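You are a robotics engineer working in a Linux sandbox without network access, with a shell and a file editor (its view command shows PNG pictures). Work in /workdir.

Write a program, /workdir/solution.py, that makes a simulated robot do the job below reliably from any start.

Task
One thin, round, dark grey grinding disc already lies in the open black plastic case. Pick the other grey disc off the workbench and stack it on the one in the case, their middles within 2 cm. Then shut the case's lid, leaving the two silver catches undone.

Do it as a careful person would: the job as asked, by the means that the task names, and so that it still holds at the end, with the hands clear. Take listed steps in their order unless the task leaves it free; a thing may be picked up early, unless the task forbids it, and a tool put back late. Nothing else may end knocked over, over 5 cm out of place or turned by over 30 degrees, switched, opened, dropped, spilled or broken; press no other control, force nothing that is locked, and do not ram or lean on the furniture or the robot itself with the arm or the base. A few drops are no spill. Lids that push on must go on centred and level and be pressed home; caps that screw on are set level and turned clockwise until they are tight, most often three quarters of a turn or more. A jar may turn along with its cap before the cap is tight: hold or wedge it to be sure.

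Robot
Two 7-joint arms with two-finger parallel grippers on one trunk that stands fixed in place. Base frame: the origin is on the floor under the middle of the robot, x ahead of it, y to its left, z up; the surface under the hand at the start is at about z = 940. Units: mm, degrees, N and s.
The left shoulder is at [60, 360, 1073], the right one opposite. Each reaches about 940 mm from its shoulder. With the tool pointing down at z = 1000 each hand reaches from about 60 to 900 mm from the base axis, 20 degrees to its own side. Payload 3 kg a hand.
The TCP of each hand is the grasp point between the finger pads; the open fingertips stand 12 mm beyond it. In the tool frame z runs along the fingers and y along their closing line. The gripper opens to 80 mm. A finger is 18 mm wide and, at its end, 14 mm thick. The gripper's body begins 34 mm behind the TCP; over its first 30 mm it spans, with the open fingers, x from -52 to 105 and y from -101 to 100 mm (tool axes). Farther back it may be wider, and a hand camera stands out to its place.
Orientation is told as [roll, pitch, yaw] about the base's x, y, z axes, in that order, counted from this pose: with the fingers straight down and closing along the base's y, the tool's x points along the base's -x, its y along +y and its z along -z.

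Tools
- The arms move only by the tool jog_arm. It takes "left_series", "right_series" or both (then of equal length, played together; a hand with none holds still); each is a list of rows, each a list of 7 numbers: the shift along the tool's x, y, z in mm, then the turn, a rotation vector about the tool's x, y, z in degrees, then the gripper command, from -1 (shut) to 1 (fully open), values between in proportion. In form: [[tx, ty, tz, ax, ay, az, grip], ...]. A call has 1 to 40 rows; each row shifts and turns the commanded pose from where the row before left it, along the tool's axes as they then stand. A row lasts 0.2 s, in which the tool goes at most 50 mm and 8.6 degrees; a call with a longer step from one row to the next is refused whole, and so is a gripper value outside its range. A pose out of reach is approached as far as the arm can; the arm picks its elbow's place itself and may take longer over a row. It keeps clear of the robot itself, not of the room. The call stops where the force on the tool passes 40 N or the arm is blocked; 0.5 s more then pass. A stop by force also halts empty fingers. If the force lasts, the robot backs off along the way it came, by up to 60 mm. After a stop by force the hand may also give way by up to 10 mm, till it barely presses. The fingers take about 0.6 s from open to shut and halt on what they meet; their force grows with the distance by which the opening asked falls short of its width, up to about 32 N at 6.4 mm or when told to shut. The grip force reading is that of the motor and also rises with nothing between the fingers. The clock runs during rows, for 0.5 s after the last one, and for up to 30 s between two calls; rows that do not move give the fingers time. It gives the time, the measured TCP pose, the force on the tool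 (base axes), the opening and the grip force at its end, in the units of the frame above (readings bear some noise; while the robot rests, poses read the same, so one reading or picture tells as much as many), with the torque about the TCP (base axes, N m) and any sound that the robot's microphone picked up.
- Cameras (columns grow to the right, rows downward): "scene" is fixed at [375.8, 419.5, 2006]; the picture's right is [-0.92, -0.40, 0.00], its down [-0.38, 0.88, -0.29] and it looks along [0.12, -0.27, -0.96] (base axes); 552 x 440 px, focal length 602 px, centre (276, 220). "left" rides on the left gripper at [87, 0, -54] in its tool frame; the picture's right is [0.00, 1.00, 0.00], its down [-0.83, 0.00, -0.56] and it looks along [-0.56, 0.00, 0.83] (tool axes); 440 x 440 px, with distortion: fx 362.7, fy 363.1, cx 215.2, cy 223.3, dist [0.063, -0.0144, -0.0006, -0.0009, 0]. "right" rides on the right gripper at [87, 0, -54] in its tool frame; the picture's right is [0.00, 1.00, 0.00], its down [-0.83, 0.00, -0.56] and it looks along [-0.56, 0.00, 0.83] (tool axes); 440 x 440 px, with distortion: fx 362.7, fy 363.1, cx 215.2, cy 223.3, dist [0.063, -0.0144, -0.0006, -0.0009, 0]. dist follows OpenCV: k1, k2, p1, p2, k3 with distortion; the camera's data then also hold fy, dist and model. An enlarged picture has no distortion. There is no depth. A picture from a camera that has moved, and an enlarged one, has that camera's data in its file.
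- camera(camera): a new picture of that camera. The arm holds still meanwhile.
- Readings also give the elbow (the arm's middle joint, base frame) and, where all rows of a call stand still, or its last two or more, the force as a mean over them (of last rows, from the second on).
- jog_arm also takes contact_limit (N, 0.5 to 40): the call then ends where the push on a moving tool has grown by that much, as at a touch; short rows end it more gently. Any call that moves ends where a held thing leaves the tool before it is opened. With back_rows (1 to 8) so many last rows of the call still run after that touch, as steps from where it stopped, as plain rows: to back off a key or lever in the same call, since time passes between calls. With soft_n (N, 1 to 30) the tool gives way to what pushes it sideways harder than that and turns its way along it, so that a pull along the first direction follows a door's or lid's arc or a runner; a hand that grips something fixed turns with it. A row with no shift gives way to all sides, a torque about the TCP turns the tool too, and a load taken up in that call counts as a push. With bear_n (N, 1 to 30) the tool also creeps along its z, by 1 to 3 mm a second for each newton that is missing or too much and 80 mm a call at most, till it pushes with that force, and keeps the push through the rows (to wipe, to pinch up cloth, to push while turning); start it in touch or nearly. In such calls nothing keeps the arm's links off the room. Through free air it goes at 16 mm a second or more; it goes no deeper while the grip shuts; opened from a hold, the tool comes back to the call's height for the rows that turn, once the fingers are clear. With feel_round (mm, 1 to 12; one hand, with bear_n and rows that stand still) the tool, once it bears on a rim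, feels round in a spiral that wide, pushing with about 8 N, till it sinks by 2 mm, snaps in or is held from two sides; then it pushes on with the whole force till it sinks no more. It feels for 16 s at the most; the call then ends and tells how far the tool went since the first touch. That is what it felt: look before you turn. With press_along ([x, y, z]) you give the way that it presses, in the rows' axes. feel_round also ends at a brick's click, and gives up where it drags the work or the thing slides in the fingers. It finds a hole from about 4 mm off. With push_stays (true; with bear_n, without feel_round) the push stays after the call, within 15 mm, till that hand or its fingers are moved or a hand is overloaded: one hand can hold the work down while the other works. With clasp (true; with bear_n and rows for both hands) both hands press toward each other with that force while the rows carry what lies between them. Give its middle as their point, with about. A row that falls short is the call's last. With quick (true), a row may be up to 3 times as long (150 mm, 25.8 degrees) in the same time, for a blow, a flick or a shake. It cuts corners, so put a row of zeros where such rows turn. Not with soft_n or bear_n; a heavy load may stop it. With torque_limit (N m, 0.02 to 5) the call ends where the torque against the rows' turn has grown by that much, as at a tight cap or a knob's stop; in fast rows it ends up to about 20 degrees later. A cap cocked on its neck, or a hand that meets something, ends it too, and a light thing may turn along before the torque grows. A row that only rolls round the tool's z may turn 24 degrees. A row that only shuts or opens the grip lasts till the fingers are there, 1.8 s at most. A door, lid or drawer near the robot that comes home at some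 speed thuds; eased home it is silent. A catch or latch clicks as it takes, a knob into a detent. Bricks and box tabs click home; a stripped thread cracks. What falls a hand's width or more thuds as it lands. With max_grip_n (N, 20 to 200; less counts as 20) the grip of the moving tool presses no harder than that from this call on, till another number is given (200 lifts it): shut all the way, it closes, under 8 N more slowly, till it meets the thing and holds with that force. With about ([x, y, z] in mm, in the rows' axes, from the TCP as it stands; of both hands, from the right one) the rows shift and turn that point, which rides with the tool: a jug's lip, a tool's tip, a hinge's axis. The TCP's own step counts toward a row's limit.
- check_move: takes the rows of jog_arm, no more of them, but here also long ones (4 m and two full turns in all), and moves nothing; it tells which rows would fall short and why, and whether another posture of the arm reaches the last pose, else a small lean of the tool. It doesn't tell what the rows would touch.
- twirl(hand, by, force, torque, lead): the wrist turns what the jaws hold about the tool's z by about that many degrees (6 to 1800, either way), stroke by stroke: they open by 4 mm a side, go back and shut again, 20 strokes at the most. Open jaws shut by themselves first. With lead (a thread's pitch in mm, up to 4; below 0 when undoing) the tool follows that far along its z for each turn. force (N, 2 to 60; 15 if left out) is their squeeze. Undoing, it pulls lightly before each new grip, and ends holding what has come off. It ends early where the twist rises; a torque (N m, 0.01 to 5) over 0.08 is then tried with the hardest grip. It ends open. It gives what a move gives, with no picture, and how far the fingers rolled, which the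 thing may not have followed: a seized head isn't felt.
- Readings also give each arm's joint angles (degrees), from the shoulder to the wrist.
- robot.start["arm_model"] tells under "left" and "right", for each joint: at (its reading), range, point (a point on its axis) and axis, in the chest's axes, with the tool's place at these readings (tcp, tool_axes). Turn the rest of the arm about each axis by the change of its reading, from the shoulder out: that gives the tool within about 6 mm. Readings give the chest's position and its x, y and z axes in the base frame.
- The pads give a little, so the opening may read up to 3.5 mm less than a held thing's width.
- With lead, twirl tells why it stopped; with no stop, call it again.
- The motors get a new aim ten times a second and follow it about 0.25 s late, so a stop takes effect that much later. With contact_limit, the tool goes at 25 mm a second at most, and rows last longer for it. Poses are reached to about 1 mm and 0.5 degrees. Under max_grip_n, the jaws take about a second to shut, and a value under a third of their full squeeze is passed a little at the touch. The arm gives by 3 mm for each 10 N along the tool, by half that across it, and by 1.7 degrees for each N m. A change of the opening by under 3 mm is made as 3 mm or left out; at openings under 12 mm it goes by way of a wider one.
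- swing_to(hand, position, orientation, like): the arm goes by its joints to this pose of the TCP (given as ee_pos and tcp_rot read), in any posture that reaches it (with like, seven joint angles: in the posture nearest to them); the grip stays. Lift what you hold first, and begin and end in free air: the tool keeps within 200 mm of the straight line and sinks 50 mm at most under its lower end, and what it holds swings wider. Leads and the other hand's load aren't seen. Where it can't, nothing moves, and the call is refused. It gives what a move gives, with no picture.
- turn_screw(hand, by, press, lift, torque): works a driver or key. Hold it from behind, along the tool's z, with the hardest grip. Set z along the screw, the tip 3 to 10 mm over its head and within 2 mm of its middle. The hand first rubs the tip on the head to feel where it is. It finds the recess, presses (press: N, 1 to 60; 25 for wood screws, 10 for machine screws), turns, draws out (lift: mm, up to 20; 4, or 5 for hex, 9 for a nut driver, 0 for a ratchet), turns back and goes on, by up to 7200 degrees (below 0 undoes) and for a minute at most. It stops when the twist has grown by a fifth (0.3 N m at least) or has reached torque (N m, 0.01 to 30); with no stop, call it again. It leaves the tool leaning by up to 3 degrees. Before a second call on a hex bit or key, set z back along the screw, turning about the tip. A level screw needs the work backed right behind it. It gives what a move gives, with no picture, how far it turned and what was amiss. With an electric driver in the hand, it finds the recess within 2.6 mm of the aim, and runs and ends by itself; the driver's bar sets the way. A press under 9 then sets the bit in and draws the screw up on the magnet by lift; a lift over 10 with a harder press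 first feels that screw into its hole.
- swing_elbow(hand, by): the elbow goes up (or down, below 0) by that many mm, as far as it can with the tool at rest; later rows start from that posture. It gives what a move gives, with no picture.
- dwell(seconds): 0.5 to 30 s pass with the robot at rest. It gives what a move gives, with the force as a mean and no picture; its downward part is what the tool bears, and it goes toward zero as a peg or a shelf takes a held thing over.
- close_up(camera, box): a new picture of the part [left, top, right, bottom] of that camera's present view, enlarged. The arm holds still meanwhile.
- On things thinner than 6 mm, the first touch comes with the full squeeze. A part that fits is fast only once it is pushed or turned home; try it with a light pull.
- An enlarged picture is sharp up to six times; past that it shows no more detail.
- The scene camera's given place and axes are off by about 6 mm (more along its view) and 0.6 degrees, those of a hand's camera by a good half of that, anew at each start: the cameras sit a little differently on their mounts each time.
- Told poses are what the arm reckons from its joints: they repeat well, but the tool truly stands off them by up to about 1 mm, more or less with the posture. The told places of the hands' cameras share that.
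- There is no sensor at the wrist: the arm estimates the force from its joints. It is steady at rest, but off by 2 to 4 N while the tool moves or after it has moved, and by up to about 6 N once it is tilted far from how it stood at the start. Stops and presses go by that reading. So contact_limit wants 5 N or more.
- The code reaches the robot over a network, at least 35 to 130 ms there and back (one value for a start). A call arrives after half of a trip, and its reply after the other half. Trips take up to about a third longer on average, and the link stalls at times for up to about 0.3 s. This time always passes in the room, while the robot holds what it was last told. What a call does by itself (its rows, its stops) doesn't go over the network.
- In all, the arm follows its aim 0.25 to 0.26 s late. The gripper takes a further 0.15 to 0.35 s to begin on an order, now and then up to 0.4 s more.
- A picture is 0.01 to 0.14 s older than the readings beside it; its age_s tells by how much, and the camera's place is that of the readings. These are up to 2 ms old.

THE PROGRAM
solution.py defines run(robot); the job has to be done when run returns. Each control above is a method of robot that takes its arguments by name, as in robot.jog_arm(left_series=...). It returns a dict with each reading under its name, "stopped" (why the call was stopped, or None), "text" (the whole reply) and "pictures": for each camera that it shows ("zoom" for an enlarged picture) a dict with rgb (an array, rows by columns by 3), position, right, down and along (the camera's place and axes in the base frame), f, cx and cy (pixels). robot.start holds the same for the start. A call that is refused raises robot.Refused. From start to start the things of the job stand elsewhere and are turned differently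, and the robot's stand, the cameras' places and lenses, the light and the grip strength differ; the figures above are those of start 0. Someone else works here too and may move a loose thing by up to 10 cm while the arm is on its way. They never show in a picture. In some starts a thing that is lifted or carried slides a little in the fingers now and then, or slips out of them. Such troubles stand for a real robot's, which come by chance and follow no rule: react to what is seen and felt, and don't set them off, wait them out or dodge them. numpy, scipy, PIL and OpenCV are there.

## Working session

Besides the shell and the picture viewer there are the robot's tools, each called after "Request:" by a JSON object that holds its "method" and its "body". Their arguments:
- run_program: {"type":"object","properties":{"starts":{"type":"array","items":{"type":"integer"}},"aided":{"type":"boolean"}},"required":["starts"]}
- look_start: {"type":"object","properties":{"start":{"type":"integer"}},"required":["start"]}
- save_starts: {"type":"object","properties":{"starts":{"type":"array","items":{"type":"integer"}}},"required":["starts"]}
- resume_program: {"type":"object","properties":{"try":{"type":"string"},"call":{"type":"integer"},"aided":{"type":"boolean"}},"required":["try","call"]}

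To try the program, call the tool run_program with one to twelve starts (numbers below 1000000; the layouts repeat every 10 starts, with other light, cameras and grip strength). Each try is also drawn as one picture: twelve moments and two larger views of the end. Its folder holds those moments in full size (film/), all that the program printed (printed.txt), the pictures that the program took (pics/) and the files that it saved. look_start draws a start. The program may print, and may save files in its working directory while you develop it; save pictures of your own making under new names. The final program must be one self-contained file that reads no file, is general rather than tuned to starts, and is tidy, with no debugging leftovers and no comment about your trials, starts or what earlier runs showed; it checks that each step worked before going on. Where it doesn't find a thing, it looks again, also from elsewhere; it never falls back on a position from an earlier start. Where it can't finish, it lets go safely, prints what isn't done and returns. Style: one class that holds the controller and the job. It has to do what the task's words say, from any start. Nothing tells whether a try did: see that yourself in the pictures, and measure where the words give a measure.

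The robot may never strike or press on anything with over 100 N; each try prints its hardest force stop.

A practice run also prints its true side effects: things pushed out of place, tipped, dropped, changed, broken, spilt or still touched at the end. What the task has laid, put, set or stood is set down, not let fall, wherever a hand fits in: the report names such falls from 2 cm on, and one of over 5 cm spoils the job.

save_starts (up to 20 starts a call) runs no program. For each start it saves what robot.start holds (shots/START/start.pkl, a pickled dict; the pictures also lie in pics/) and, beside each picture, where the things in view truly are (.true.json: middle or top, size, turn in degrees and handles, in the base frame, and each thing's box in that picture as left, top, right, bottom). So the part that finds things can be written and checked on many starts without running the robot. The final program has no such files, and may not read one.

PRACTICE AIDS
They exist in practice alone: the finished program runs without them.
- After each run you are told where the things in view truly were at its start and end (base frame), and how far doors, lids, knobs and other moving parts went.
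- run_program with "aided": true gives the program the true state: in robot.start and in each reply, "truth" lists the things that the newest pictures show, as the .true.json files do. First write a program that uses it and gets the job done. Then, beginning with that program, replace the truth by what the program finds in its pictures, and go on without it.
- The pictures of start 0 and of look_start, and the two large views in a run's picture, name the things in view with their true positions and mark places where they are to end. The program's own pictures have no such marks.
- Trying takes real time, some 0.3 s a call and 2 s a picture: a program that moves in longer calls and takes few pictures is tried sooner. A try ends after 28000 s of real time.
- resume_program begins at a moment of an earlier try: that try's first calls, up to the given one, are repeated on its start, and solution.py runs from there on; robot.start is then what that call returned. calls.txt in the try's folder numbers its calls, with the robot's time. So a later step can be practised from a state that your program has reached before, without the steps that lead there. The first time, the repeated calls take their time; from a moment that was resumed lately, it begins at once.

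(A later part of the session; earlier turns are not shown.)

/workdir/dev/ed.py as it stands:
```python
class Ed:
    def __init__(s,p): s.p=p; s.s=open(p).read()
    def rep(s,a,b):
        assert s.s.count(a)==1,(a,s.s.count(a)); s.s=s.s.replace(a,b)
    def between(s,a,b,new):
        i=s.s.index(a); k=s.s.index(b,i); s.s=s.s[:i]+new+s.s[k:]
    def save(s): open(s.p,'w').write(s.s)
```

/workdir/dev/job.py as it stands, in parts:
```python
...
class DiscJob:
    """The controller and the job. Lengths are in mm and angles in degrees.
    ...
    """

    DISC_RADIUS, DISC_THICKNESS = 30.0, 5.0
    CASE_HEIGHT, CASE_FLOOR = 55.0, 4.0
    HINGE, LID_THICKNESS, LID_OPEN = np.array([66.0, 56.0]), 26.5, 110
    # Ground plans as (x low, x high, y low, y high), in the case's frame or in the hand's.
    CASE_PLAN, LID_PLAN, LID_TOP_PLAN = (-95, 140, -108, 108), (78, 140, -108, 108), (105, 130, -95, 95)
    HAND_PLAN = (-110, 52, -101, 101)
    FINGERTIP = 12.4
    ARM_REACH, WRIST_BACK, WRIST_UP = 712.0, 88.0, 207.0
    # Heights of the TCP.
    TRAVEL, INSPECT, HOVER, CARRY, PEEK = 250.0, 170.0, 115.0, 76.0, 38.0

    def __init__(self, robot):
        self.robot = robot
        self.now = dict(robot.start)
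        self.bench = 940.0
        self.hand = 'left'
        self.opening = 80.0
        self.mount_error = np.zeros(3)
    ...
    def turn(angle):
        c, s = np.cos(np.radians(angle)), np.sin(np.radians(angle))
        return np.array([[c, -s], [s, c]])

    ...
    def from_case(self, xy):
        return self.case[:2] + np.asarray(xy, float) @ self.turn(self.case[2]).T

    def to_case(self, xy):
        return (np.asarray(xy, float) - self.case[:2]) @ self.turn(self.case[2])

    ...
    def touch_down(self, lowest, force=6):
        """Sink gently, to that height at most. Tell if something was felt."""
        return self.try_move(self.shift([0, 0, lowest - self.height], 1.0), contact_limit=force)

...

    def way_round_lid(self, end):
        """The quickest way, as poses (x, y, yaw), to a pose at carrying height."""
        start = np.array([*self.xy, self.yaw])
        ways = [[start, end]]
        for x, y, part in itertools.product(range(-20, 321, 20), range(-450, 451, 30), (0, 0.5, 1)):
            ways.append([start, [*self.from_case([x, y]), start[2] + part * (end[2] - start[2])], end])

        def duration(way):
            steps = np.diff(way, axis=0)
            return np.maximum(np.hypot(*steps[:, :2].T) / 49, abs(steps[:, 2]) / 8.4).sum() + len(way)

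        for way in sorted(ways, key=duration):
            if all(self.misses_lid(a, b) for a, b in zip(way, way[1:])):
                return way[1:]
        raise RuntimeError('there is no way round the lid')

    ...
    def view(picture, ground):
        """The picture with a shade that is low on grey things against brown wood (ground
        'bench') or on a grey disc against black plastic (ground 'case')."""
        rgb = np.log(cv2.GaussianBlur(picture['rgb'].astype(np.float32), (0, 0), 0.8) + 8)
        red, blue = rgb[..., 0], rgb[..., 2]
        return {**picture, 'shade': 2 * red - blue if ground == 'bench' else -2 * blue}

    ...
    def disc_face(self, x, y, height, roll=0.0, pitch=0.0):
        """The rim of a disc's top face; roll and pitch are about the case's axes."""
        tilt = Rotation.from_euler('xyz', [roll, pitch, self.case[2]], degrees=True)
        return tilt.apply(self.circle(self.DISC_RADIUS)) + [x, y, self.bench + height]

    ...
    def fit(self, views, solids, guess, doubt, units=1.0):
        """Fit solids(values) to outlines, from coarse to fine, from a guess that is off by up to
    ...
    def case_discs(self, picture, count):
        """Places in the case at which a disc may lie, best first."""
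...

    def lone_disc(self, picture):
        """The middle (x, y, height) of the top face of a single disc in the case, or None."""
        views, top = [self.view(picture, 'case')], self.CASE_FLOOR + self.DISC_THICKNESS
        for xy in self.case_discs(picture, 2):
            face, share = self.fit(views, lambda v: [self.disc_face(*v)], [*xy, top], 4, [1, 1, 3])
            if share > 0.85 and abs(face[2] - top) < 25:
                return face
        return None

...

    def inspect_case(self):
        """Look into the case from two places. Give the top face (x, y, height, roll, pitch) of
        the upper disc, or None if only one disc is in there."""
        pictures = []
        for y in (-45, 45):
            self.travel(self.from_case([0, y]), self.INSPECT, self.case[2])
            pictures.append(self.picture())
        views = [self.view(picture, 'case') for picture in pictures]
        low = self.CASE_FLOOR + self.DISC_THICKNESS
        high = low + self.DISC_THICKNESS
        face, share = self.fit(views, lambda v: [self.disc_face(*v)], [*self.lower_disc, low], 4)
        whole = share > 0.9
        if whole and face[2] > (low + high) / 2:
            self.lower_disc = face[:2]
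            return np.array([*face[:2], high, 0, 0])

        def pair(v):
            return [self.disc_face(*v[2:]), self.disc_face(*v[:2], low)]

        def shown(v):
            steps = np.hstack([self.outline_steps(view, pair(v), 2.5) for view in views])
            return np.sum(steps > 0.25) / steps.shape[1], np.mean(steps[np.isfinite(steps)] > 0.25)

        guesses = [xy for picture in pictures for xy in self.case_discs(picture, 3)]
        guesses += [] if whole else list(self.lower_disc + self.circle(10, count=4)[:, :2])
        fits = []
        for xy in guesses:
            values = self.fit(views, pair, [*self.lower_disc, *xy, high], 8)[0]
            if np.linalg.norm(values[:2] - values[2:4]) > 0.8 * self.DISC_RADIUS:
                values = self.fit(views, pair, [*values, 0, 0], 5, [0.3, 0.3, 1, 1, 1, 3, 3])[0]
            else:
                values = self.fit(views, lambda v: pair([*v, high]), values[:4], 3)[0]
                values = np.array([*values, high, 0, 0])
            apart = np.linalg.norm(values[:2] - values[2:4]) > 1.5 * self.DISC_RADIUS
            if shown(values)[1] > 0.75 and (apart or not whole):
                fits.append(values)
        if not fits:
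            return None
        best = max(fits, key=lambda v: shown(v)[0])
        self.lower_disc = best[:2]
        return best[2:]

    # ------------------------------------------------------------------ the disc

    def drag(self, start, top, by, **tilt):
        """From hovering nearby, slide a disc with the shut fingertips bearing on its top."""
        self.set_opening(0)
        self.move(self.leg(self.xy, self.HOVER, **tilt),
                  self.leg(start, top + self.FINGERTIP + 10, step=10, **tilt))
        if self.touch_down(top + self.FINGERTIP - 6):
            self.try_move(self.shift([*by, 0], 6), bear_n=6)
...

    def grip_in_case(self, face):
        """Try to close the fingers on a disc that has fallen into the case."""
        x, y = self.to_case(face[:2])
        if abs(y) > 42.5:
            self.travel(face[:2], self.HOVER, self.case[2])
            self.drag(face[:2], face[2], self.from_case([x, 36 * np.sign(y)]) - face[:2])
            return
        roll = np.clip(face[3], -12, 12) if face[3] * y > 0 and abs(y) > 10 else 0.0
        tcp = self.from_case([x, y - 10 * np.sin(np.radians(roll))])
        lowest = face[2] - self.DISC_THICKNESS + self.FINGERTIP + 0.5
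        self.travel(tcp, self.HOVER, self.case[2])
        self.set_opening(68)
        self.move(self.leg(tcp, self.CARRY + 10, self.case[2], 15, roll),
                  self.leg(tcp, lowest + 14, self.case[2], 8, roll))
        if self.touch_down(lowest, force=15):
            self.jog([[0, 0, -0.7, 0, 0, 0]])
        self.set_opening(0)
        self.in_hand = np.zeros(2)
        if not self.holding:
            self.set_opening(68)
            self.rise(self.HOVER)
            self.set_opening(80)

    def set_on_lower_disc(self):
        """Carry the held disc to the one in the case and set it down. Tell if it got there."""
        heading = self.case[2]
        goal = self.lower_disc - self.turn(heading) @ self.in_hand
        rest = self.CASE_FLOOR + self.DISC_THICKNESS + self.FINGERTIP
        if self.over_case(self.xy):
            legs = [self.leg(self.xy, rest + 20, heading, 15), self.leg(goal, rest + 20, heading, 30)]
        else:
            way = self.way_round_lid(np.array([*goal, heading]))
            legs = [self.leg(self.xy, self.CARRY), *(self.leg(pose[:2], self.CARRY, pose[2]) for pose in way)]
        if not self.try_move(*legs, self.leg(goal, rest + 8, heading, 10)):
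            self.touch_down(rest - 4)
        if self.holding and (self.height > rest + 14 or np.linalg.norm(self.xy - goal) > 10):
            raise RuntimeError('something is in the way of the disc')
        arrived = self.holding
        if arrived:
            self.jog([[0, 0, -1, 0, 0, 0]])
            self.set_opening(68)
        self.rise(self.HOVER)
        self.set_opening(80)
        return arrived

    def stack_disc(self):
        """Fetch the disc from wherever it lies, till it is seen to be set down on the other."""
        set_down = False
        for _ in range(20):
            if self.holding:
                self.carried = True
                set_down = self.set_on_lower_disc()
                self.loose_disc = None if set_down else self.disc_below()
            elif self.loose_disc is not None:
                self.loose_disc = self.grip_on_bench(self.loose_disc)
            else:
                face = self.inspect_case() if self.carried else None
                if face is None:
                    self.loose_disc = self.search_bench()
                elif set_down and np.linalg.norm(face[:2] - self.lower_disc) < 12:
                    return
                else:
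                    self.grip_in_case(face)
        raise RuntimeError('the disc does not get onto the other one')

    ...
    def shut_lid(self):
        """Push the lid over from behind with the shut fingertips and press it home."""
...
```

Request:
{"method": "run_program", "body": {"starts": [161,163,166], "aided": true}}

```text
start 161: the program ran to its end; ended at 286 s after 194 calls; force stops 0; side effects: grinding point tipped; picture: runs/027_start161/film.png
truly, at the start (base frame, mm): grinding disc middle [598.0, 312.0, 942.0], turned 115.0 degrees; grinding disc middle [445.0, 95.0, 946.0], turned 180.0 degrees; bit case lid middle [549.0, 117.0, 1054.0], turned to 110.0 degrees (shut 0.0, open 110.0); left catch of the bit case middle [394.0, 248.0, 970.0], turned to 70.0 degrees (shut 0.0, open 70.0); right catch of the bit case middle [358.0, 48.0, 970.0], turned to 70.0 degrees (shut 0.0, open 70.0); bit case middle [450.0, 135.0, 967.0], turned -100.0 degrees; brown paper middle [362.0, -80.0, 941.0], its own corners [[396.0, 23.0, 940.0], [311.0, 16.0, 940.0], [328.0, -183.0, 940.0], [413.0, -176.0, 940.0]], 100% lying open; grinding point middle [459.0, 194.0, 951.0], turned -10.0 degrees; grinding point middle [454.0, 165.0, 951.0], turned -10.0 degrees
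truly, at the end (base frame, mm): grinding disc middle [450.0, 101.0, 946.0], turned 102.0 degrees; grinding disc middle [441.0, 42.0, 946.0], turned 178.0 degrees; bit case lid middle [549.0, 95.0, 1054.0], turned to 110.0 degrees (shut 0.0, open 110.0); bit case middle [450.0, 113.0, 967.0], turned -101.0 degrees; grinding point middle [462.0, 147.0, 947.0], turned -4.0 degrees; right catch of the bit case middle [357.0, 27.0, 970.0], turned to 70.0 degrees (shut 0.0, open 70.0); grinding point middle [459.0, 173.0, 951.0], turned -11.0 degrees; left catch of the bit case middle [395.0, 227.0, 970.0], turned to 70.0 degrees (shut 0.0, open 70.0); brown paper middle [360.0, -86.0, 941.0], its own corners [[396.0, 16.0, 940.0], [312.0, 11.0, 940.0], [324.0, -189.0, 940.0], [409.0, -183.0, 940.0]], 100% lying open; rag middle [521.0, -297.0, 954.0], its own corners [[530.0, -276.0, 941.0], [438.0, -247.0, 941.0], [527.0, -405.0, 941.0], [650.0, -310.0, 941.0]], 27% lying open; squeeze bottle middle [625.0, -570.0, 1060.0], turned 180.0 degrees
truly, parts that move: bit case lid turns from 0 (shut) to 110 (open) degrees: 110 at the start, 110 to 110 on the way, 110 at the end; left catch of the bit case turns from 0 (shut) to 70 (open) degrees: 70 at the start, 70 to 70 on the way, 70 at the end; right catch of the bit case turns from 0 (shut) to 70 (open) degrees: 70 at the start, 70 to 70 on the way, 70 at the end; radio volume knob turns from 0 (shut) to 270 (open) degrees: 0 at the start, 0 to 0 on the way, 0 at the end; radio tuning knob turns from 0 (shut) to 270 (open) degrees: 0 at the start, 0 to 0 on the way, 0 at the end
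calib True [-5.8 -1.   2.2] case [449.5 133.1  -9.6] lower [444.   93.8]
bench [128. 198.] -> [116. 200.] 
bench [116. 200.] -> [136. 251.] 
bench [136. 251.] -> [136. 250.] HELD [-0.6 -1.3] yaw -9
put -20   d(1,-40,6 t0) d(2,-20,11 t0) p(0,29,11 t0 y-1) p(1,60,11 t0 y-1)
   d(1,-41,6 t0) d(2,-36,11 t0) p(0,29,11 t0 y-1) p(1,60,11 t0 y-1)
incase True 21.4 58.3
put -10   d(1,-40,6 t0) d(4,-10,11 t9) p(0,29,11 t0 y-1) p(1,60,11 t0 y-1)
   d(1,-40,6 t0) d(2,-37,11 t0) p(0,29,11 t0 y-1) p(1,60,11 t0 y-1)
incase True 21.6 58.3
put -3   d(1,-41,6 t0) d(7,-4,10 t8) p(0,32,11 t0 y-1) p(1,60,11 t0 y-1)
   d(1,-41,6 t0) d(3,-37,11 t0) p(0,32,11 t0 y-1) p(1,60,11 t0 y-1)
incase True 22.5 58.3
  t 160.6 at [1. 5.] 41.8  the held thing left the tool; the comma
put 5   d(1,-41,6 t0) d(4,0,15 t7) p(0,32,11 t0 y-1) p(1,60,11 t0 y-1)
   d(0,-31,11 t0) d(0,-53,6 t0) p(0,23,8 t90 y-4) p(1,60,11 t0 y-1)
   d(1,-37,11 t0) d(1,-54,6 t0) p(0,23,8 t90 y-4) p(1,60,11 t0 y-1)
incase True 21.9 58.3
put 14   d(0,14,13 t13) d(1,-54,6 t0) p(1,60,11 t0 y-1) p(2,26,8 t90 y-7)
   d(-1,6,12 t11) d(1,-55,6 t0) p(1,60,11 t0 y-1) p(4,27,8 t97 y-5)
   d(0,-8,6 t0) d(3,-72,6 t0) p(1,60,11 t0 y-1) p(8,35,7 t169 y5)
   d(4,-18,6 t0) d(5,-77,6 t0) p(2,54,11 t0 y-1) p(9,29,7 t169 y5)

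start 163: the program ran to its end; ended at 258 s after 177 calls; force stops 0; side effects: none; picture: runs/027_start163/film.png
truly, at the start (base frame, mm): grinding disc middle [588.0, 352.0, 942.0], turned -19.0 degrees; grinding disc middle [495.0, 45.0, 946.0], turned 180.0 degrees; bit case lid middle [599.0, 67.0, 1054.0], turned to 110.0 degrees (shut 0.0, open 110.0); right catch of the bit case middle [408.0, -2.0, 970.0], turned to 70.0 degrees (shut 0.0, open 70.0); brown paper middle [412.0, -130.0, 941.0], its own corners [[446.0, -27.0, 940.0], [361.0, -34.0, 940.0], [378.0, -233.0, 940.0], [463.0, -226.0, 940.0]], 100% lying open; bit case middle [500.0, 85.0, 967.0], turned -100.0 degrees; grinding point middle [504.0, 115.0, 951.0], turned -10.0 degrees; rag middle [571.0, -347.0, 954.0], its own corners [[580.0, -326.0, 941.0], [488.0, -297.0, 941.0], [577.0, -455.0, 941.0], [700.0, -360.0, 941.0]], 27% lying open; left catch of the bit case middle [444.0, 198.0, 970.0], turned to 70.0 degrees (shut 0.0, open 70.0)
truly, at the end (base frame, mm): grinding disc middle [495.0, 67.0, 946.0], turned 57.0 degrees; grinding disc middle [499.0, 8.0, 946.0], turned 180.0 degrees; bit case lid middle [600.0, 63.0, 1054.0], turned to 110.0 degrees (shut 0.0, open 110.0); bit case middle [501.0, 80.0, 967.0], turned -100.0 degrees; right catch of the bit case middle [409.0, -8.0, 970.0], turned to 70.0 degrees (shut 0.0, open 70.0); grinding point middle [512.0, 130.0, 951.0], turned -2.0 degrees; grinding point middle [510.0, 140.0, 951.0], turned -2.0 degrees; left catch of the bit case middle [444.0, 193.0, 970.0], turned to 70.0 degrees (shut 0.0, open 70.0); brown paper middle [412.0, -130.0, 941.0], its own corners [[446.0, -27.0,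 940.0], [361.0, -34.0, 940.0], [378.0, -233.0, 940.0], [463.0, -226.0, 940.0]], 100% lying open; rag middle [571.0, -347.0, 954.0], its own corners [[580.0, -326.0, 941.0], [488.0, -297.0, 941.0], [577.0, -455.0, 941.0], [700.0, -360.0, 941.0]], 27% lying open
truly, parts that move: bit case lid turns from 0 (shut) to 110 (open) degrees: 110 at the start, 110 to 110 on the way, 110 at the end; right catch of the bit case turns from 0 (shut) to 70 (open) degrees: 70 at the start, 70 to 70 on the way, 70 at the end; left catch of the bit case turns from 0 (shut) to 70 (open) degrees: 70 at the start, 70 to 70 on the way, 70 at the end
calib True [ 6.1  5.6 -3.7] case [497.2  84.9 -10.2] lower [492.8  45.4]
bench [ 49. 271.] -> [ 41. 278.] 
bench [ 41. 278.] -> [ 26. 200.] 
bench [ 26. 200.] -> [ 23. 198.] HELD [-0.3 -2.3] yaw -85
put -20   d(3,-21,11 t0) d(5,-40,6 t0) p(1,31,11 t0 y0) p(1,60,11 t0 y0)
   d(5,-39,11 t0) d(5,-40,6 t0) p(1,31,11 t0 y0) p(1,60,11 t0 y0)
incase True 21.0 58.3
put -10   d(0,-8,11 t9) d(5,-40,6 t0) p(1,31,11 t0 y0) p(1,60,11 t0 y0)
   d(4,-37,11 t0) d(5,-41,6 t0) p(1,31,11 t0 y0) p(1,60,11 t0 y0)
incase True 20.9 58.3
put -3   d(-2,-3,10 t8) d(5,-41,6 t0) p(1,60,11 t0 y0) p(2,34,11 t0 y-3)
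   d(5,-37,11 t0) d(5,-41,6 t0) p(1,60,11 t0 y0) p(2,34,11 t0 y-3)
incase True 21.6 58.3
put 5   d(-6,7,10 t6) d(5,-41,6 t0) p(1,60,11 t0 y3) p(3,43,11 t0 y15)
   d(4,-37,11 t0) d(5,-42,6 t0) p(1,60,11 t0 y3) p(3,43,11 t0 y15)
incase True 21.1 58.1
put 14   d(-7,17,11 t10) d(5,-42,6 t0) p(1,60,11 t0 y6) p(4,45,11 t0 y14)
   d(-8,17,11 t9) d(5,-42,6 t0) p(1,61,11 t0 y7) p(4,49,11 t0 y12)
   d(-8,17,11 t9) d(5,-42,6 t0) p(1,61,11 t0 y7) p(5,49,11 t0 y12)
   d(-8,17,11 t8) d(5,-42,6 t0) p(1,61,11 t0 y7) p(5,49,11 t0 y12)

start 166: the program ran to its end; ended at 36 s after 26 calls; force stops 0; side effects: none; picture: runs/027_start166/film.png
truly, at the start (base frame, mm): grinding disc middle [528.0, 480.0, 942.0], turned -103.0 degrees; grinding disc middle [495.0, 95.0, 946.0], turned 180.0 degrees; bit case lid middle [599.0, 117.0, 1054.0], turned to 110.0 degrees (shut 0.0, open 110.0); right catch of the bit case middle [408.0, 48.0, 970.0], turned to 70.0 degrees (shut 0.0, open 70.0); brown paper middle [412.0, -80.0, 941.0], its own corners [[446.0, 23.0, 940.0], [361.0, 16.0, 940.0], [378.0, -183.0, 940.0], [463.0, -176.0, 940.0]], 100% lying open; bit case middle [500.0, 135.0, 967.0], turned -100.0 degrees; left catch of the bit case middle [444.0, 248.0, 970.0], turned to 70.0 degrees (shut 0.0, open 70.0); rag middle [571.0, -297.0, 954.0], its own corners [[580.0, -276.0, 941.0], [488.0, -247.0, 941.0], [577.0, -405.0, 941.0], [700.0, -310.0, 941.0]], 27% lying open; grinding point middle [504.0, 165.0, 951.0], turned -10.0 degrees; grinding point middle [509.0, 194.0, 951.0], turned -10.0 degrees
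truly, at the end (base frame, mm): grinding disc middle [524.0, 421.0, 942.0], turned -114.0 degrees; grinding disc middle [495.0, 95.0, 946.0], turned 180.0 degrees; bit case lid middle [599.0, 117.0, 1054.0], turned to 110.0 degrees (shut 0.0, open 110.0); bit case middle [500.0, 135.0, 967.0], turned -100.0 degrees; rag middle [571.0, -297.0, 954.0], its own corners [[580.0, -276.0, 941.0], [488.0, -247.0, 941.0], [577.0, -405.0, 941.0], [700.0, -310.0, 941.0]], 27% lying open; right catch of the bit case middle [408.0, 48.0, 970.0], turned to 70.0 degrees (shut 0.0, open 70.0); squeeze bottle middle [675.0, -570.0, 1060.0], turned 180.0 degrees; brown paper middle [412.0, -80.0, 941.0], its own corners [[446.0, 23.0, 940.0], [361.0, 16.0, 940.0], [378.0, -183.0, 940.0], [463.0, -176.0, 940.0]], 100% lying open
truly, parts that move: bit case lid turns from 0 (shut) to 110 (open) degrees: 110 at the start, 110 to 110 on the way, 110 at the end; right catch of the bit case turns from 0 (shut) to 70 (open) degrees: 70 at the start, 70 to 70 on the way, 70 at the end; left catch of the bit case turns from 0 (shut) to 70 (open) degrees: 70 at the start, 70 to 70 on the way, 70 at the end
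calib True [ 2.   0.7 -0.8] case [500.  135.2 -10.2] lower [495.4  96.6]
bench [-32. 362.] -> [-33. 345.] 
bench [-33. 345.] -> [-32. 347.] HELD [-0.1  1.4] yaw -10
  t 36.3 at [-20. 213.] 75.4  the held thing left the tool; the comma
```

```bash
cd /workdir && cp dev/job.py solution.py && cat > dev/pairs.py <<'EOF'
import pickle,glob,json,numpy as np,sys
from PIL import Image
sys.path.insert(0,'dev')
from job import DiscJob
def load():
    out=[]
    for f in sorted(glob.glob('runs/*/pairs.pkl')):
        for k,d in enumerate(pickle.load(open(f,'rb'))):
            T=max(d['truth'],key=len)
            case=[t for t in T if t['name']=='bit case']
            if case and np.linalg.norm(np.array(case[0]['centre'][:2])-d['case'][:2])>9: continue
            discs=[t for t in T if t['name']=='grinding disc' and np.linalg.norm(np.array(t['centre'][:2])-d['case'][:2])<100]
            discs.sort(key=lambda t:(round(t['centre'][2]/2),np.linalg.norm(t['centre'][:2]-d['lower'])))
            if len(discs)==1 and discs[0]['centre'][2]>948: discs=[dict(centre=[*d['lower'],946],tilt=0)]+discs
            if len(discs)==1 and np.linalg.norm(discs[0]['centre'][:2]-d['lower'])>5: d['lower']=np.array(discs[0]['centre'][:2])
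            out.append(dict(name=f[5:8]+f[14:17]+'#%d'%k,pics=d['pics'],case=d['case'],lower=d['lower'],discs=discs))
    for f in sorted(glob.glob('runs/0[12][34789]*/shots.pkl')):
        S=[s for s in pickle.load(open(f,'rb')) if s['cam']=='left' and s['case'] is not None and abs(s['pic']['position'][2]-940-54-170)<3 and s['err'].any()]
        k=0
        while k<len(S)-1:
            a,b=S[k],S[k+1]
            if not 70<np.linalg.norm(np.array(a['pic']['position'])-b['pic']['position'])<110 or np.dot(a['pic']['right'],b['pic']['right'])<0.99: k+=1; continue
            T=max(a['truth'],b['truth'],key=len)
            discs=[t for t in T if t['name']=='grinding disc' and np.linalg.norm(np.array(t['centre'][:2])-a['case'][:2])<100]
            discs.sort(key=lambda t:t['centre'][2])
            if len(discs)==1 and discs[0]['centre'][2]>948: discs=[dict(centre=[*a['lower'],946],tilt=0)]+discs
            out.append(dict(name=f[5:8]+f[14:17]+'#%d'%k,pics=[{**s['pic'],'position':np.array(s['pic']['position'])-s['axes']@s['err']} for s in (a,b)],case=a['case'],lower=a['lower'],discs=discs))
            k+=2
    return out
EOF
cat > dev/t12.py <<'EOF'
import sys,time,numpy as np
sys.path.insert(0,'dev')
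from pairs import load
from job import DiscJob
from multiprocessing import Pool
np.set_printoptions(suppress=True,precision=0,linewidth=200)
class R: start={}
D=load()
def one(i):
    d=D[i]; j=DiscJob(R()); j.case=d['case']; j.lower_disc=d['lower']
    t=time.process_time()
    views=[j.view(p,'case') for p in d['pics']]
    faces=[]
    for xy in [j.lower_disc]+[xy for p in d['pics'] for xy in j.case_discs(p,3)]:
        if any(np.linalg.norm(xy-f[0][:2])<6 for f in faces): continue
        f,s=j.fit(views,lambda v:[j.disc_face(*v)],[*xy,12],5)
        f2,s2=j.fit(views,lambda v:[j.disc_face(*v)],[*f,0,0],3,[1,1,1,3,3])
        if s2>0.45 and not any(np.linalg.norm(f[:2]-g[0][:2])<3 for g in faces): faces.append((f,s,f2,s2))
    tr=' '.join('(%d,%d,%d t%d)'%(*j.to_case(x['centre'][:2]).round(),x['centre'][2]-937,x['tilt']) for x in d['discs'])
    return '%s %s | %s'%(d['name'],tr,' '.join('[%d,%d,%.0f %.2f/%d,%d,%.0f r%d p%d %.2f]'%(*j.to_case(f[:2]).round(),f[2],s,*j.to_case(f2[:2]).round(),*f2[2:],s2) for f,s,f2,s2 in faces))
if __name__=='__main__':
    print(len(D))
    idx=[i for i,d in enumerate(D) if len(d['discs'])==2 and np.linalg.norm(np.subtract(d['discs'][0]['centre'],d['discs'][1]['centre'])[:2])>5]
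    with Pool(2) as p:
        for l in p.map(one,idx[::2]): print(l)
EOF
python dev/t12.py
```

```text
188
026151#0 (1,-39,9 t0) (-18,-8,14 t8) | [3,-41,7 0.70/3,-40,6 r-1 p-1 0.70] [-17,-10,12 0.96/-17,-10,11 r-5 p-5 1.00]
026153#0 (2,-41,9 t0) (2,-24,14 t0) | [3,-40,9 0.61/3,-40,6 r-4 p0 0.61] [3,-22,14 1.00/3,-22,14 r-1 p0 1.00]
026153#2 (2,-41,9 t0) (1,21,9 t0) | [2,-40,9 1.00/3,-40,9 r0 p0 1.00] [2,22,9 1.00/2,22,9 r0 p0 1.00]
026153#4 (2,-41,9 t0) (1,17,9 t0) | [3,-40,9 0.94/3,-40,8 r0 p0 0.94] [1,19,9 0.94/2,20,8 r0 p0 0.94]
026153#6 (1,-44,9 t0) (0,15,9 t0) | [2,-43,9 0.95/2,-43,8 r0 p0 0.95] [1,17,9 0.95/1,17,8 r0 p0 0.95]
026153#8 (1,-44,9 t0) (0,15,9 t0) | [3,-43,8 0.95/3,-43,8 r0 p0 0.95] [2,17,8 0.95/2,17,8 r0 p-1 0.95]
026153#10 (0,-62,9 t0) (0,-3,9 t0) | [1,-61,8 0.82/2,-61,7 r0 p-2 0.82] [1,-1,8 0.94/1,-1,8 r0 p-1 0.94]
026153#12 (0,-62,9 t0) (0,-3,9 t0) | [2,-61,8 0.81/2,-61,8 r0 p0 0.82] [1,-1,8 0.94/1,-1,8 r0 p0 0.94]
026154#0 (1,-41,9 t0) (-17,-37,14 t0) | [3,-40,8 0.59/4,-40,9 r0 p3 0.59] [-16,-35,13 1.00/-16,-35,13 r0 p0 1.00]
026154#2 (2,-37,9 t0) (9,-16,14 t0) | [3,-35,8 0.65/3,-36,7 r-1 p0 0.65] [10,-15,13 1.00/10,-15,12 r-1 p0 1.00]
026154#4 (3,-37,9 t0) (13,-30,14 t0) | [14,-28,13 1.00/14,-29,13 r-1 p0 1.00]
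026154#6 (3,-36,9 t0) (23,-3,13 t7) | [4,-34,8 0.75/5,-34,8 r-1 p0 0.75] [26,-1,8 0.84/25,-1,12 r-6 p4 1.00]
026154#8 (9,-31,9 t0) (-9,17,17 t15) | [9,-30,9 0.80/9,-30,9 r0 p0 0.80] [-7,19,18 0.81/-9,18,16 r1 p-15 1.00] [54,82,-11 0.40/34,79,4 r-36 p-39 0.47]
026154#10 (9,-32,9 t0) (11,-18,14 t0) | [9,-30,9 0.59/9,-30,8 r-1 p0 0.60] [11,-17,13 1.00/12,-17,13 r0 p0 1.00] [52,82,-9 0.39/32,78,13 r-27 p-12 0.48]
026154#12 (8,-32,9 t0) (10,-6,14 t0) | [9,-31,9 0.67/10,-31,6 r-3 p0 0.66] [12,-5,13 1.00/12,-5,13 r0 p0 1.00]
026156#0 (3,-39,9 t0) (-1,6,18 t7) | [3,-40,9 0.76/3,-40,8 r0 p0 0.76] [-1,5,18 0.96/-1,5,17 r3 p-5 0.96]
026156#2 (12,-11,9 t0) (-2,-70,9 t0) | [12,-12,8 1.00/12,-12,8 r0 p0 1.00] [-2,-71,8 0.86/-2,-71,8 r0 p0 0.86] [40,73,0 0.45/37,64,6 r29 p20 0.48]
026156#4 (-3,-49,9 t0) (20,9,9 t0) | [-3,-50,8 1.00/-3,-50,8 r0 p0 1.00] [20,8,8 1.00/20,8,7 r0 p0 1.00] [31,69,9 0.49/32,69,9 r2 p0 0.49]
026157#0 (3,-40,9 t0) (7,-25,14 t0) | [2,-40,8 0.64/3,-40,8 r0 p0 0.64] [7,-24,13 1.00/7,-24,13 r-1 p0 1.00]
026157#2 (4,-61,9 t0) (-8,0,9 t0) | [5,-60,7 0.95/5,-60,7 r0 p0 0.95] [-8,0,7 1.00/-8,0,7 r0 p0 1.00] [45,72,1 0.43/43,71,4 r12 p20 0.54]
026157#4 (8,-72,9 t0) (-9,-15,9 t0) | [8,-71,7 0.82/8,-71,6 r0 p-1 0.83] [-9,-13,6 0.95/-9,-13,6 r0 p-1 0.95] [47,83,-14 0.43/38,81,-0 r-15 p0 0.49]
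026157#6 (27,-76,9 t0) (20,-6,16 t13) | [27,-76,8 0.88/28,-76,7 r0 p0 0.88] [22,-5,14 0.74/21,-6,13 r7 p-9 0.98] [48,78,-15 0.37/37,76,3 r-17 p1 0.48]
027161#1 (1,-41,9 t0) (2,-36,14 t0) | [1,-38,13 1.00/1,-38,12 r0 p-1 1.00] [38,70,3 0.39/37,79,3 r-21 p-1 0.45]
027161#4 (1,-41,9 t0) (7,-4,13 t8) | [1,-43,8 0.74/1,-43,7 r-1 p0 0.74] [8,-5,9 0.91/8,-5,11 r-7 p0 0.98]
027161#7 (0,-53,9 t0) (0,-31,14 t0) | [-1,-31,13 0.99/0,-31,13 r0 p0 0.99] [1,-55,8 0.65/1,-55,7 r-1 p0 0.65]
027161#9 (1,-54,9 t0) (0,14,16 t13) | [1,-55,9 1.00/1,-55,8 r0 p0 1.00] [-1,13,17 0.83/-1,12,15 r6 p-11 1.00] [41,62,16 0.33/35,63,17 r1 p16 0.55]
027161#11 (3,-72,9 t0) (0,-8,9 t0) | [1,-57,23 0.14/2,-73,7 r0 p-1 0.84] [-1,-9,8 1.00/-1,-9,7 r0 p0 1.00] [2,-73,7 0.84/2,-73,7 r0 p-1 0.84]
027163#0 (5,-40,9 t0) (3,-21,14 t0) | [3,-40,8 0.61/3,-40,8 r0 p0 0.62] [2,-20,13 1.00/2,-20,13 r0 p0 1.00]
027163#4 (5,-41,9 t0) (-2,-3,13 t8) | [3,-40,9 0.71/3,-40,9 r0 p0 0.72] [-3,-3,12 0.99/-3,-3,13 r-7 p0 1.00]
027163#8 (5,-42,9 t0) (-7,17,14 t10) | [3,-41,9 0.95/3,-41,9 r0 p0 0.96] [-10,17,16 0.93/-9,17,14 r7 p-4 0.96]
027163#10 (5,-42,9 t0) (-8,17,14 t9) | [3,-41,8 0.95/3,-41,8 r0 p0 0.95] [-10,17,14 0.94/-10,17,13 r8 p-2 0.96]
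019140#0 (1,-42,9 t0) (0,2,18 t7) | [2,-41,8 0.76/2,-41,8 r0 p0 0.76] [1,3,19 0.93/2,3,17 r4 p-4 0.98]
019149#0 (1,-42,9 t0) (-1,34,19 t169) | [2,-39,8 1.00/2,-39,8 r-1 p0 1.00] [0,35,20 0.82/-1,35,17 r0 p-12 1.00]
```

```bash
cd /workdir && cat dev/job.py > solution.py && cat >> solution.py <<'EOF'


def run(robot):
    job = DiscJob(robot)
    job.case = np.array([501., 133.6, -10.1]); job.mount_error = np.array([-3.3, 2., -4.7])
    job.lower_disc = job.from_case([4.4, -43.1])
    job.shut_lid()
EOF
```

```text
(no output)
```

Request:
{"method": "resume_program", "body": {"try": "023_start200", "call": 34, "aided": true}}

```text
start 200: the program ran to its end; ended at 73 s after 12 calls; force stops 0; side effects: none; picture: runs/028_start200/film.png
truly, at the start (base frame, mm): grinding disc middle [660.0, 464.0, 942.0], turned 163.0 degrees; grinding disc middle [495.0, 95.0, 946.0], turned 180.0 degrees; bit case lid middle [599.0, 117.0, 1054.0], turned to 110.0 degrees (shut 0.0, open 110.0); right catch of the bit case middle [408.0, 48.0, 970.0], turned to 70.0 degrees (shut 0.0, open 70.0); brown paper middle [412.0, -80.0, 941.0], its own corners [[446.0, 23.0, 940.0], [361.0, 16.0, 940.0], [378.0, -183.0, 940.0], [463.0, -176.0, 940.0]], 100% lying open; left catch of the bit case middle [444.0, 248.0, 970.0], turned to 70.0 degrees (shut 0.0, open 70.0); bit case middle [500.0, 135.0, 967.0], turned -100.0 degrees; grinding point middle [504.0, 165.0, 951.0], turned -10.0 degrees
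truly, at the end (base frame, mm): bit case lid middle [499.0, 135.0, 1009.0], turned to -0.0 degrees (shut 0.0, open 110.0); bit case middle [500.0, 135.0, 967.0], turned -100.0 degrees; right catch of the bit case middle [408.0, 48.0, 970.0], turned to 70.0 degrees (shut 0.0, open 70.0); left catch of the bit case middle [444.0, 248.0, 970.0], turned to 70.0 degrees (shut 0.0, open 70.0); brown paper middle [412.0, -80.0, 941.0], its own corners [[446.0, 23.0, 940.0], [361.0, 16.0, 940.0], [378.0, -183.0, 940.0], [463.0, -176.0, 940.0]], 100% lying open; rag middle [571.0, -297.0, 954.0], its own corners [[580.0, -276.0, 941.0], [488.0, -247.0, 941.0], [577.0, -405.0, 941.0], [700.0, -310.0, 941.0]], 27% lying open
truly, parts that move: bit case lid turns from 0 (shut) to 110 (open) degrees: 110 at the start, -0 to 110 on the way, -0 at the end; right catch of the bit case turns from 0 (shut) to 70 (open) degrees: 70 at the start, 70 to 70 on the way, 70 at the end; left catch of the bit case turns from 0 (shut) to 70 (open) degrees: 70 at the start, 70 to 70 on the way, 70 at the end; radio volume knob turns from 0 (shut) to 270 (open) degrees: 0 at the start, 0 to 0 on the way, 0 at the end; radio tuning knob turns from 0 (shut) to 270 (open) degrees: 0 at the start, 0 to 0 on the way, 0 at the end
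```

```bash
cd /workdir && cp dev/job.py dev/job_v1.py && python - <<'EOF'
import sys; sys.path.insert(0,'dev')
from ed import Ed
e=Ed('dev/job.py')
e.between("    def inspect_case(self):","    # ------------------------------------------------------------------ the disc",'''    def inspect_case(self):
        """Look into the case from two places and note where the lower disc lies. Give the top
        face (x, y, height, roll, pitch) of the other disc, or None if that isn't in there."""
        def on_floor(face):
            return self.disc_face(*face)[:, 2].max() < self.bench + self.CASE_FLOOR + 1.5 * self.DISC_THICKNESS

        def apart(face):
            return np.linalg.norm(face[:2] - self.lower_disc)

        pictures = []
        for y in (-45, 45):
            self.travel(self.from_case([0, y]), self.INSPECT, self.case[2])
            pictures.append(self.picture())
        views, fits = [self.view(picture, 'case') for picture in pictures], []
        for xy in [self.lower_disc, *(xy for picture in pictures for xy in self.case_discs(picture, 3))]:
            level = self.fit_face(views, [*xy, 12], 5)[0]
            fits.append(self.fit_face(views, [*level, 0, 0], 3))
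        lower = [face for face, share in fits if share > 0.55 and on_floor(face)]
        if lower:
            self.lower_disc = min(lower, key=apart)[:2]
        for face, share in sorted(fits, key=lambda fit: -fit[1]):
            if share > 0.75 and (apart(face) > self.DISC_RADIUS or not on_floor(face)):
                if not lower and apart(face) > self.STACKED:
                    self.lower_disc = face[:2]
                return face
        return None

''')
e.rep('''    def lone_disc(self, picture):''','''    def fit_face(self, views, guess, doubt):
        return self.fit(views, lambda face: [self.disc_face(*face)], guess, doubt, [1, 1, 2, 3, 3][:len(guess)])

    def lone_disc(self, picture):''')
e.rep("self.fit(views, lambda v: [self.disc_face(*v)], [*xy, top], 4, [1, 1, 3])","self.fit_face(views, [*xy, top], 4)")
e.rep("    FINGERTIP = 12.4\n","    FINGERTIP = 12.4\n    # How far the two discs' middles may lie apart.\n    STACKED = 10.0\n")
e.rep('''    def way_round_lid(self, end):''','''    def within_walls(self, xy, half_length=42):
        """The place nearest to xy at which the hand fits down into the case."""
        return self.from_case(np.clip(self.to_case(xy), [-32, -half_length], [16, half_length]))

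    def way_round_lid(self, end):''')
e.between("    def grip_in_case(self, face):","        roll = np.clip(face[3]",'''    def drag_in_case(self, start, top, by):
        start = self.within_walls(start, 68)
        self.travel(start, self.HOVER, self.case[2])
        self.drag(start, top, self.within_walls(start + by, 68) - start)

    def rearrange_case(self, face, set_down):
        """Slide a disc in the case if need be: the upper one onto the lower one where it rests
        on that alone, else so that the fingers have room at its rim. Tell if one was slid."""
        middle, toward = face[:2], self.lower_disc - face[:2]
        apart = np.linalg.norm(toward) + 1e-6
        rim = self.disc_face(*face)
        heights = rim[np.linalg.norm(rim[:, :2] - self.lower_disc, axis=1).argsort(), 2] - self.bench
        low = self.CASE_FLOOR + self.DISC_THICKNESS
        start, top = middle, heights.max()
        if apart < 2 * self.DISC_RADIUS - 3 and heights[-1] < low + 1.5 * self.DISC_THICKNESS:
            by = toward if set_down else self.within_walls(self.lower_disc, 37) - middle
            start = middle + toward / apart * np.clip(apart - 20, 0, 20)
        elif apart < 2 * self.DISC_RADIUS + 19 and heights[0] < low + 3:
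            by = toward / apart * (2 * self.DISC_RADIUS + 24 - apart)
            if np.linalg.norm(self.within_walls(self.lower_disc + by, 68) - self.lower_disc) > 4:
                start, top = self.lower_disc, low
            else:
                by = -by
        else:
            by = self.within_walls(middle, 41) - middle
        if np.linalg.norm(by) < 5:
            return False
        self.drag_in_case(start, top, by)
        return True

    def grip_in_case(self, face):
        """Try to close the fingers on a disc that has fallen into the case. The hand leans with
        the disc only where its low end then stays inside the walls."""
        x, y = self.to_case(self.within_walls(face[:2], 43))
''')
e.rep("self.touch_down(lowest, force=15)","self.touch_down(lowest, force=10)")
e.rep("goal = self.lower_disc - self.turn(heading) @ self.in_hand","goal = self.within_walls(self.lower_disc - self.turn(heading) @ self.in_hand)")
e.rep('''                elif set_down and np.linalg.norm(face[:2] - self.lower_disc) < 12:
                    return
                else:
''','''                elif set_down and np.linalg.norm(face[:2] - self.lower_disc) < self.STACKED:
                    return
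                elif not self.rearrange_case(face, set_down):
''')
e.save()
EOF
cat > dev/t13.py <<'EOF'
import sys,time,numpy as np
sys.path.insert(0,'dev')
from pairs import load
from job import DiscJob
from multiprocessing import Pool
np.set_printoptions(suppress=True,precision=0,linewidth=200)
class R: start={}
class J(DiscJob):
    def travel(self,*a): pass
    def picture(self): return self.q.pop(0)
    def drag_in_case(self,s,t,by): self.act='drag %s by %s'%(self.to_case(s),by@self.turn(self.case[2]))
D=load()
def one(i):
    d=D[i]; j=J(R()); j.case=d['case']; j.lower_disc=d['lower']; j.q=list(d['pics']); j.act='grip'
    t=time.process_time()
    f=j.inspect_case(); t=time.process_time()-t
    T=[np.array(x['centre'],float) for x in d['discs']]
    tr=' '.join('(%d,%d,%d t%d)'%(*j.to_case(x['centre'][:2]).round(),x['centre'][2]-937,x['tilt']) for x in d['discs'])
    if f is None: return len(T)==1,False,'%s %s None'%(d['name'],tr),t
    if len(T)<2: return False,False,'%s %s ghost %s'%(d['name'],tr,f),t
    j.rearrange_case(f,False)
    eu,el=np.linalg.norm(f[:2]-T[1][:2]),np.linalg.norm(j.lower_disc-T[0][:2])
    return eu<3.5 and el<3.5,d['discs'][1]['tilt']%180>3,'%s %s | low %s up %s %s %s'%(d['name'],tr,j.to_case(j.lower_disc),j.to_case(f[:2]),f[2:],j.act),t
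if __name__=='__main__':
    with Pool(2) as p: out=p.map(one,range(len(D)))
    print(sum(o[0] for o in out),len(out),np.mean([o[3] for o in out]))
    for o in out:
        if not o[0]: print('BAD',o[2])
    if len(sys.argv)>1:
        for o in out:
            if o[0] and o[1]: print(o[2])
EOF
python dev/t13.py all
```

```text
180 188 1.331743389696809
BAD 026154#4 (3,-37,9 t0) (13,-30,14 t0) | low [ 14. -29.] up [ 14. -29.] [13. -1. -0.] grip
BAD 026154#11 (9,-32,9 t0) (12,-20,14 t0) | low [ 13. -19.] up [ 13. -19.] [13. -1. -1.] grip
BAD 026156#3 (-1,-36,9 t0) (16,20,9 t0) | low [16. 19.] up [ -1. -38.] [ 8. -1. -0.] drag [16. 19.] by [ 7. 23.]
BAD 023200#2 (1,-41,9 t0) (3,-44,14 t0) | low [  4. -43.] up [  5. -44.] [13. -0. -0.] drag [  5. -44.] by [-0.  7.]
BAD 023200#4 (1,-42,9 t0) (3,-46,14 t0) | low [  5. -44.] up [  5. -46.] [13. -0. -0.] drag [  5. -46.] by [0. 9.]
BAD 023200#6 (2,-43,9 t0) (3,-47,14 t0) | low [  4. -46.] up [  5. -47.] [13. -0. -0.] drag [  5. -47.] by [-0. 10.]
BAD 023200#8 (0,-41,9 t0) (3,-37,14 t0) | low [  4. -47.] up [  6. -37.] [12. -2. -1.] grip
BAD 023200#10 (1,-41,9 t0) (3,-37,14 t0) | low [  5. -37.] up [  6. -37.] [13. -2. -0.] grip
026151#0 (1,-39,9 t0) (-18,-8,14 t8) | low [  3. -40.] up [-17. -10.] [11. -6. -6.] drag [ -8. -24.] by [ 20. -27.]
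026151#1 (1,-39,9 t0) (-9,0,13 t7) | low [  3. -41.] up [-8. -1.] [11. -6. -3.] drag [ -3. -21.] by [ 11. -36.]
026153#1 (2,-41,9 t0) (1,-2,13 t7) | low [  3. -40.] up [2. 0.] [12. -7. -1.] drag [  2. -20.] by [  1. -37.]
026154#5 (2,-35,9 t0) (18,1,13 t7) | low [  3. -34.] up [20.  4.] [12. -7.  2.] drag [ 12. -15.] by [-16. -37.]
026154#6 (3,-36,9 t0) (23,-3,13 t7) | low [  5. -34.] up [25. -1.] [12. -6.  4.] drag [ 15. -17.] by [-20. -34.]
026154#7 (4,-36,9 t0) (25,-2,13 t7) | low [  6. -34.] up [27.  0.] [12. -6.  4.] drag [ 16. -17.] by [-21. -35.]
026154#8 (9,-31,9 t0) (-9,17,17 t15) | low [  9. -30.] up [-9. 18.] [ 16.   2. -15.] drag [-2. -0.] by [ 18. -48.]
026156#0 (3,-39,9 t0) (-1,6,18 t7) | low [  3. -40.] up [-1.  5.] [17.  4. -6.] grip
026156#1 (3,-40,9 t0) (13,19,19 t18) | low [  3. -41.] up [12. 18.] [16. 14. -8.] drag [  3. -41.] by [ -4. -25.]
026157#1 (2,-36,9 t0) (-7,24,17 t14) | low [  2. -36.] up [-8. 24.] [ 14.   7. -14.] grip
026157#6 (27,-76,9 t0) (20,-6,16 t13) | low [ 27. -76.] up [21. -6.] [ 13.   7. -10.] drag [ 27. -76.] by [  1. -14.]
027161#2 (1,-40,9 t0) (4,-10,14 t9) | low [  1. -42.] up [  4. -11.] [13. -9. -1.] drag [  3. -22.] by [ -3. -26.]
027161#4 (1,-41,9 t0) (7,-4,13 t8) | low [  1. -43.] up [ 7. -5.] [11. -8.  1.] drag [  5. -23.] by [ -6. -32.]
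027161#6 (1,-41,9 t0) (4,0,18 t7) | low [  1. -43.] up [ 3. -2.] [16.  5. -4.] grip
027161#9 (1,-54,9 t0) (0,14,16 t13) | low [  1. -55.] up [-1. 12.] [ 15.   7. -11.] drag [  1. -55.] by [  1. -17.]
027161#10 (1,-55,9 t0) (-1,6,15 t11) | low [  1. -56.] up [-2.  3.] [13.  8. -8.] drag [  1. -56.] by [  1. -24.]
027163#2 (5,-40,9 t0) (0,-8,14 t9) | low [  3. -40.] up [-2. -7.] [14. -8. -0.] drag [  0. -20.] by [  5. -30.]
027163#4 (5,-41,9 t0) (-2,-3,13 t8) | low [  3. -40.] up [-3. -3.] [13. -7. -0.] drag [ -0. -20.] by [  7. -34.]
027163#6 (5,-41,9 t0) (-6,7,13 t6) | low [  4. -41.] up [-7.  7.] [11. -5. -2.] drag [ -3. -12.] by [ 11. -44.]
027163#8 (5,-42,9 t0) (-7,17,14 t10) | low [  3. -41.] up [-9. 17.] [14.  8. -5.] drag [  3. -41.] by [  5. -24.]
027163#9 (5,-42,9 t0) (-8,17,14 t9) | low [  4. -41.] up [-10.  17.] [13.  7. -6.] drag [  4. -41.] by [  5. -23.]
027163#10 (5,-42,9 t0) (-8,17,14 t9) | low [  3. -41.] up [-10.  17.] [13.  9. -3.] drag [  3. -41.] by [  5. -24.]
027163#11 (5,-42,9 t0) (-8,17,14 t8) | low [  4. -41.] up [-10.  17.] [13.  9. -2.] drag [  4. -41.] by [  6. -24.]
019140#0 (1,-42,9 t0) (0,2,18 t7) | low [  2. -41.] up [2. 3.] [17.  5. -5.] grip
019148#0 (3,-38,9 t0) (3,47,19 t11) | low [  3. -39.] up [ 2. 46.] [ 16.  -0. -13.] grip
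019149#0 (1,-42,9 t0) (-1,34,19 t169) | low [  2. -39.] up [-1. 35.] [ 17.   1. -13.] grip
```

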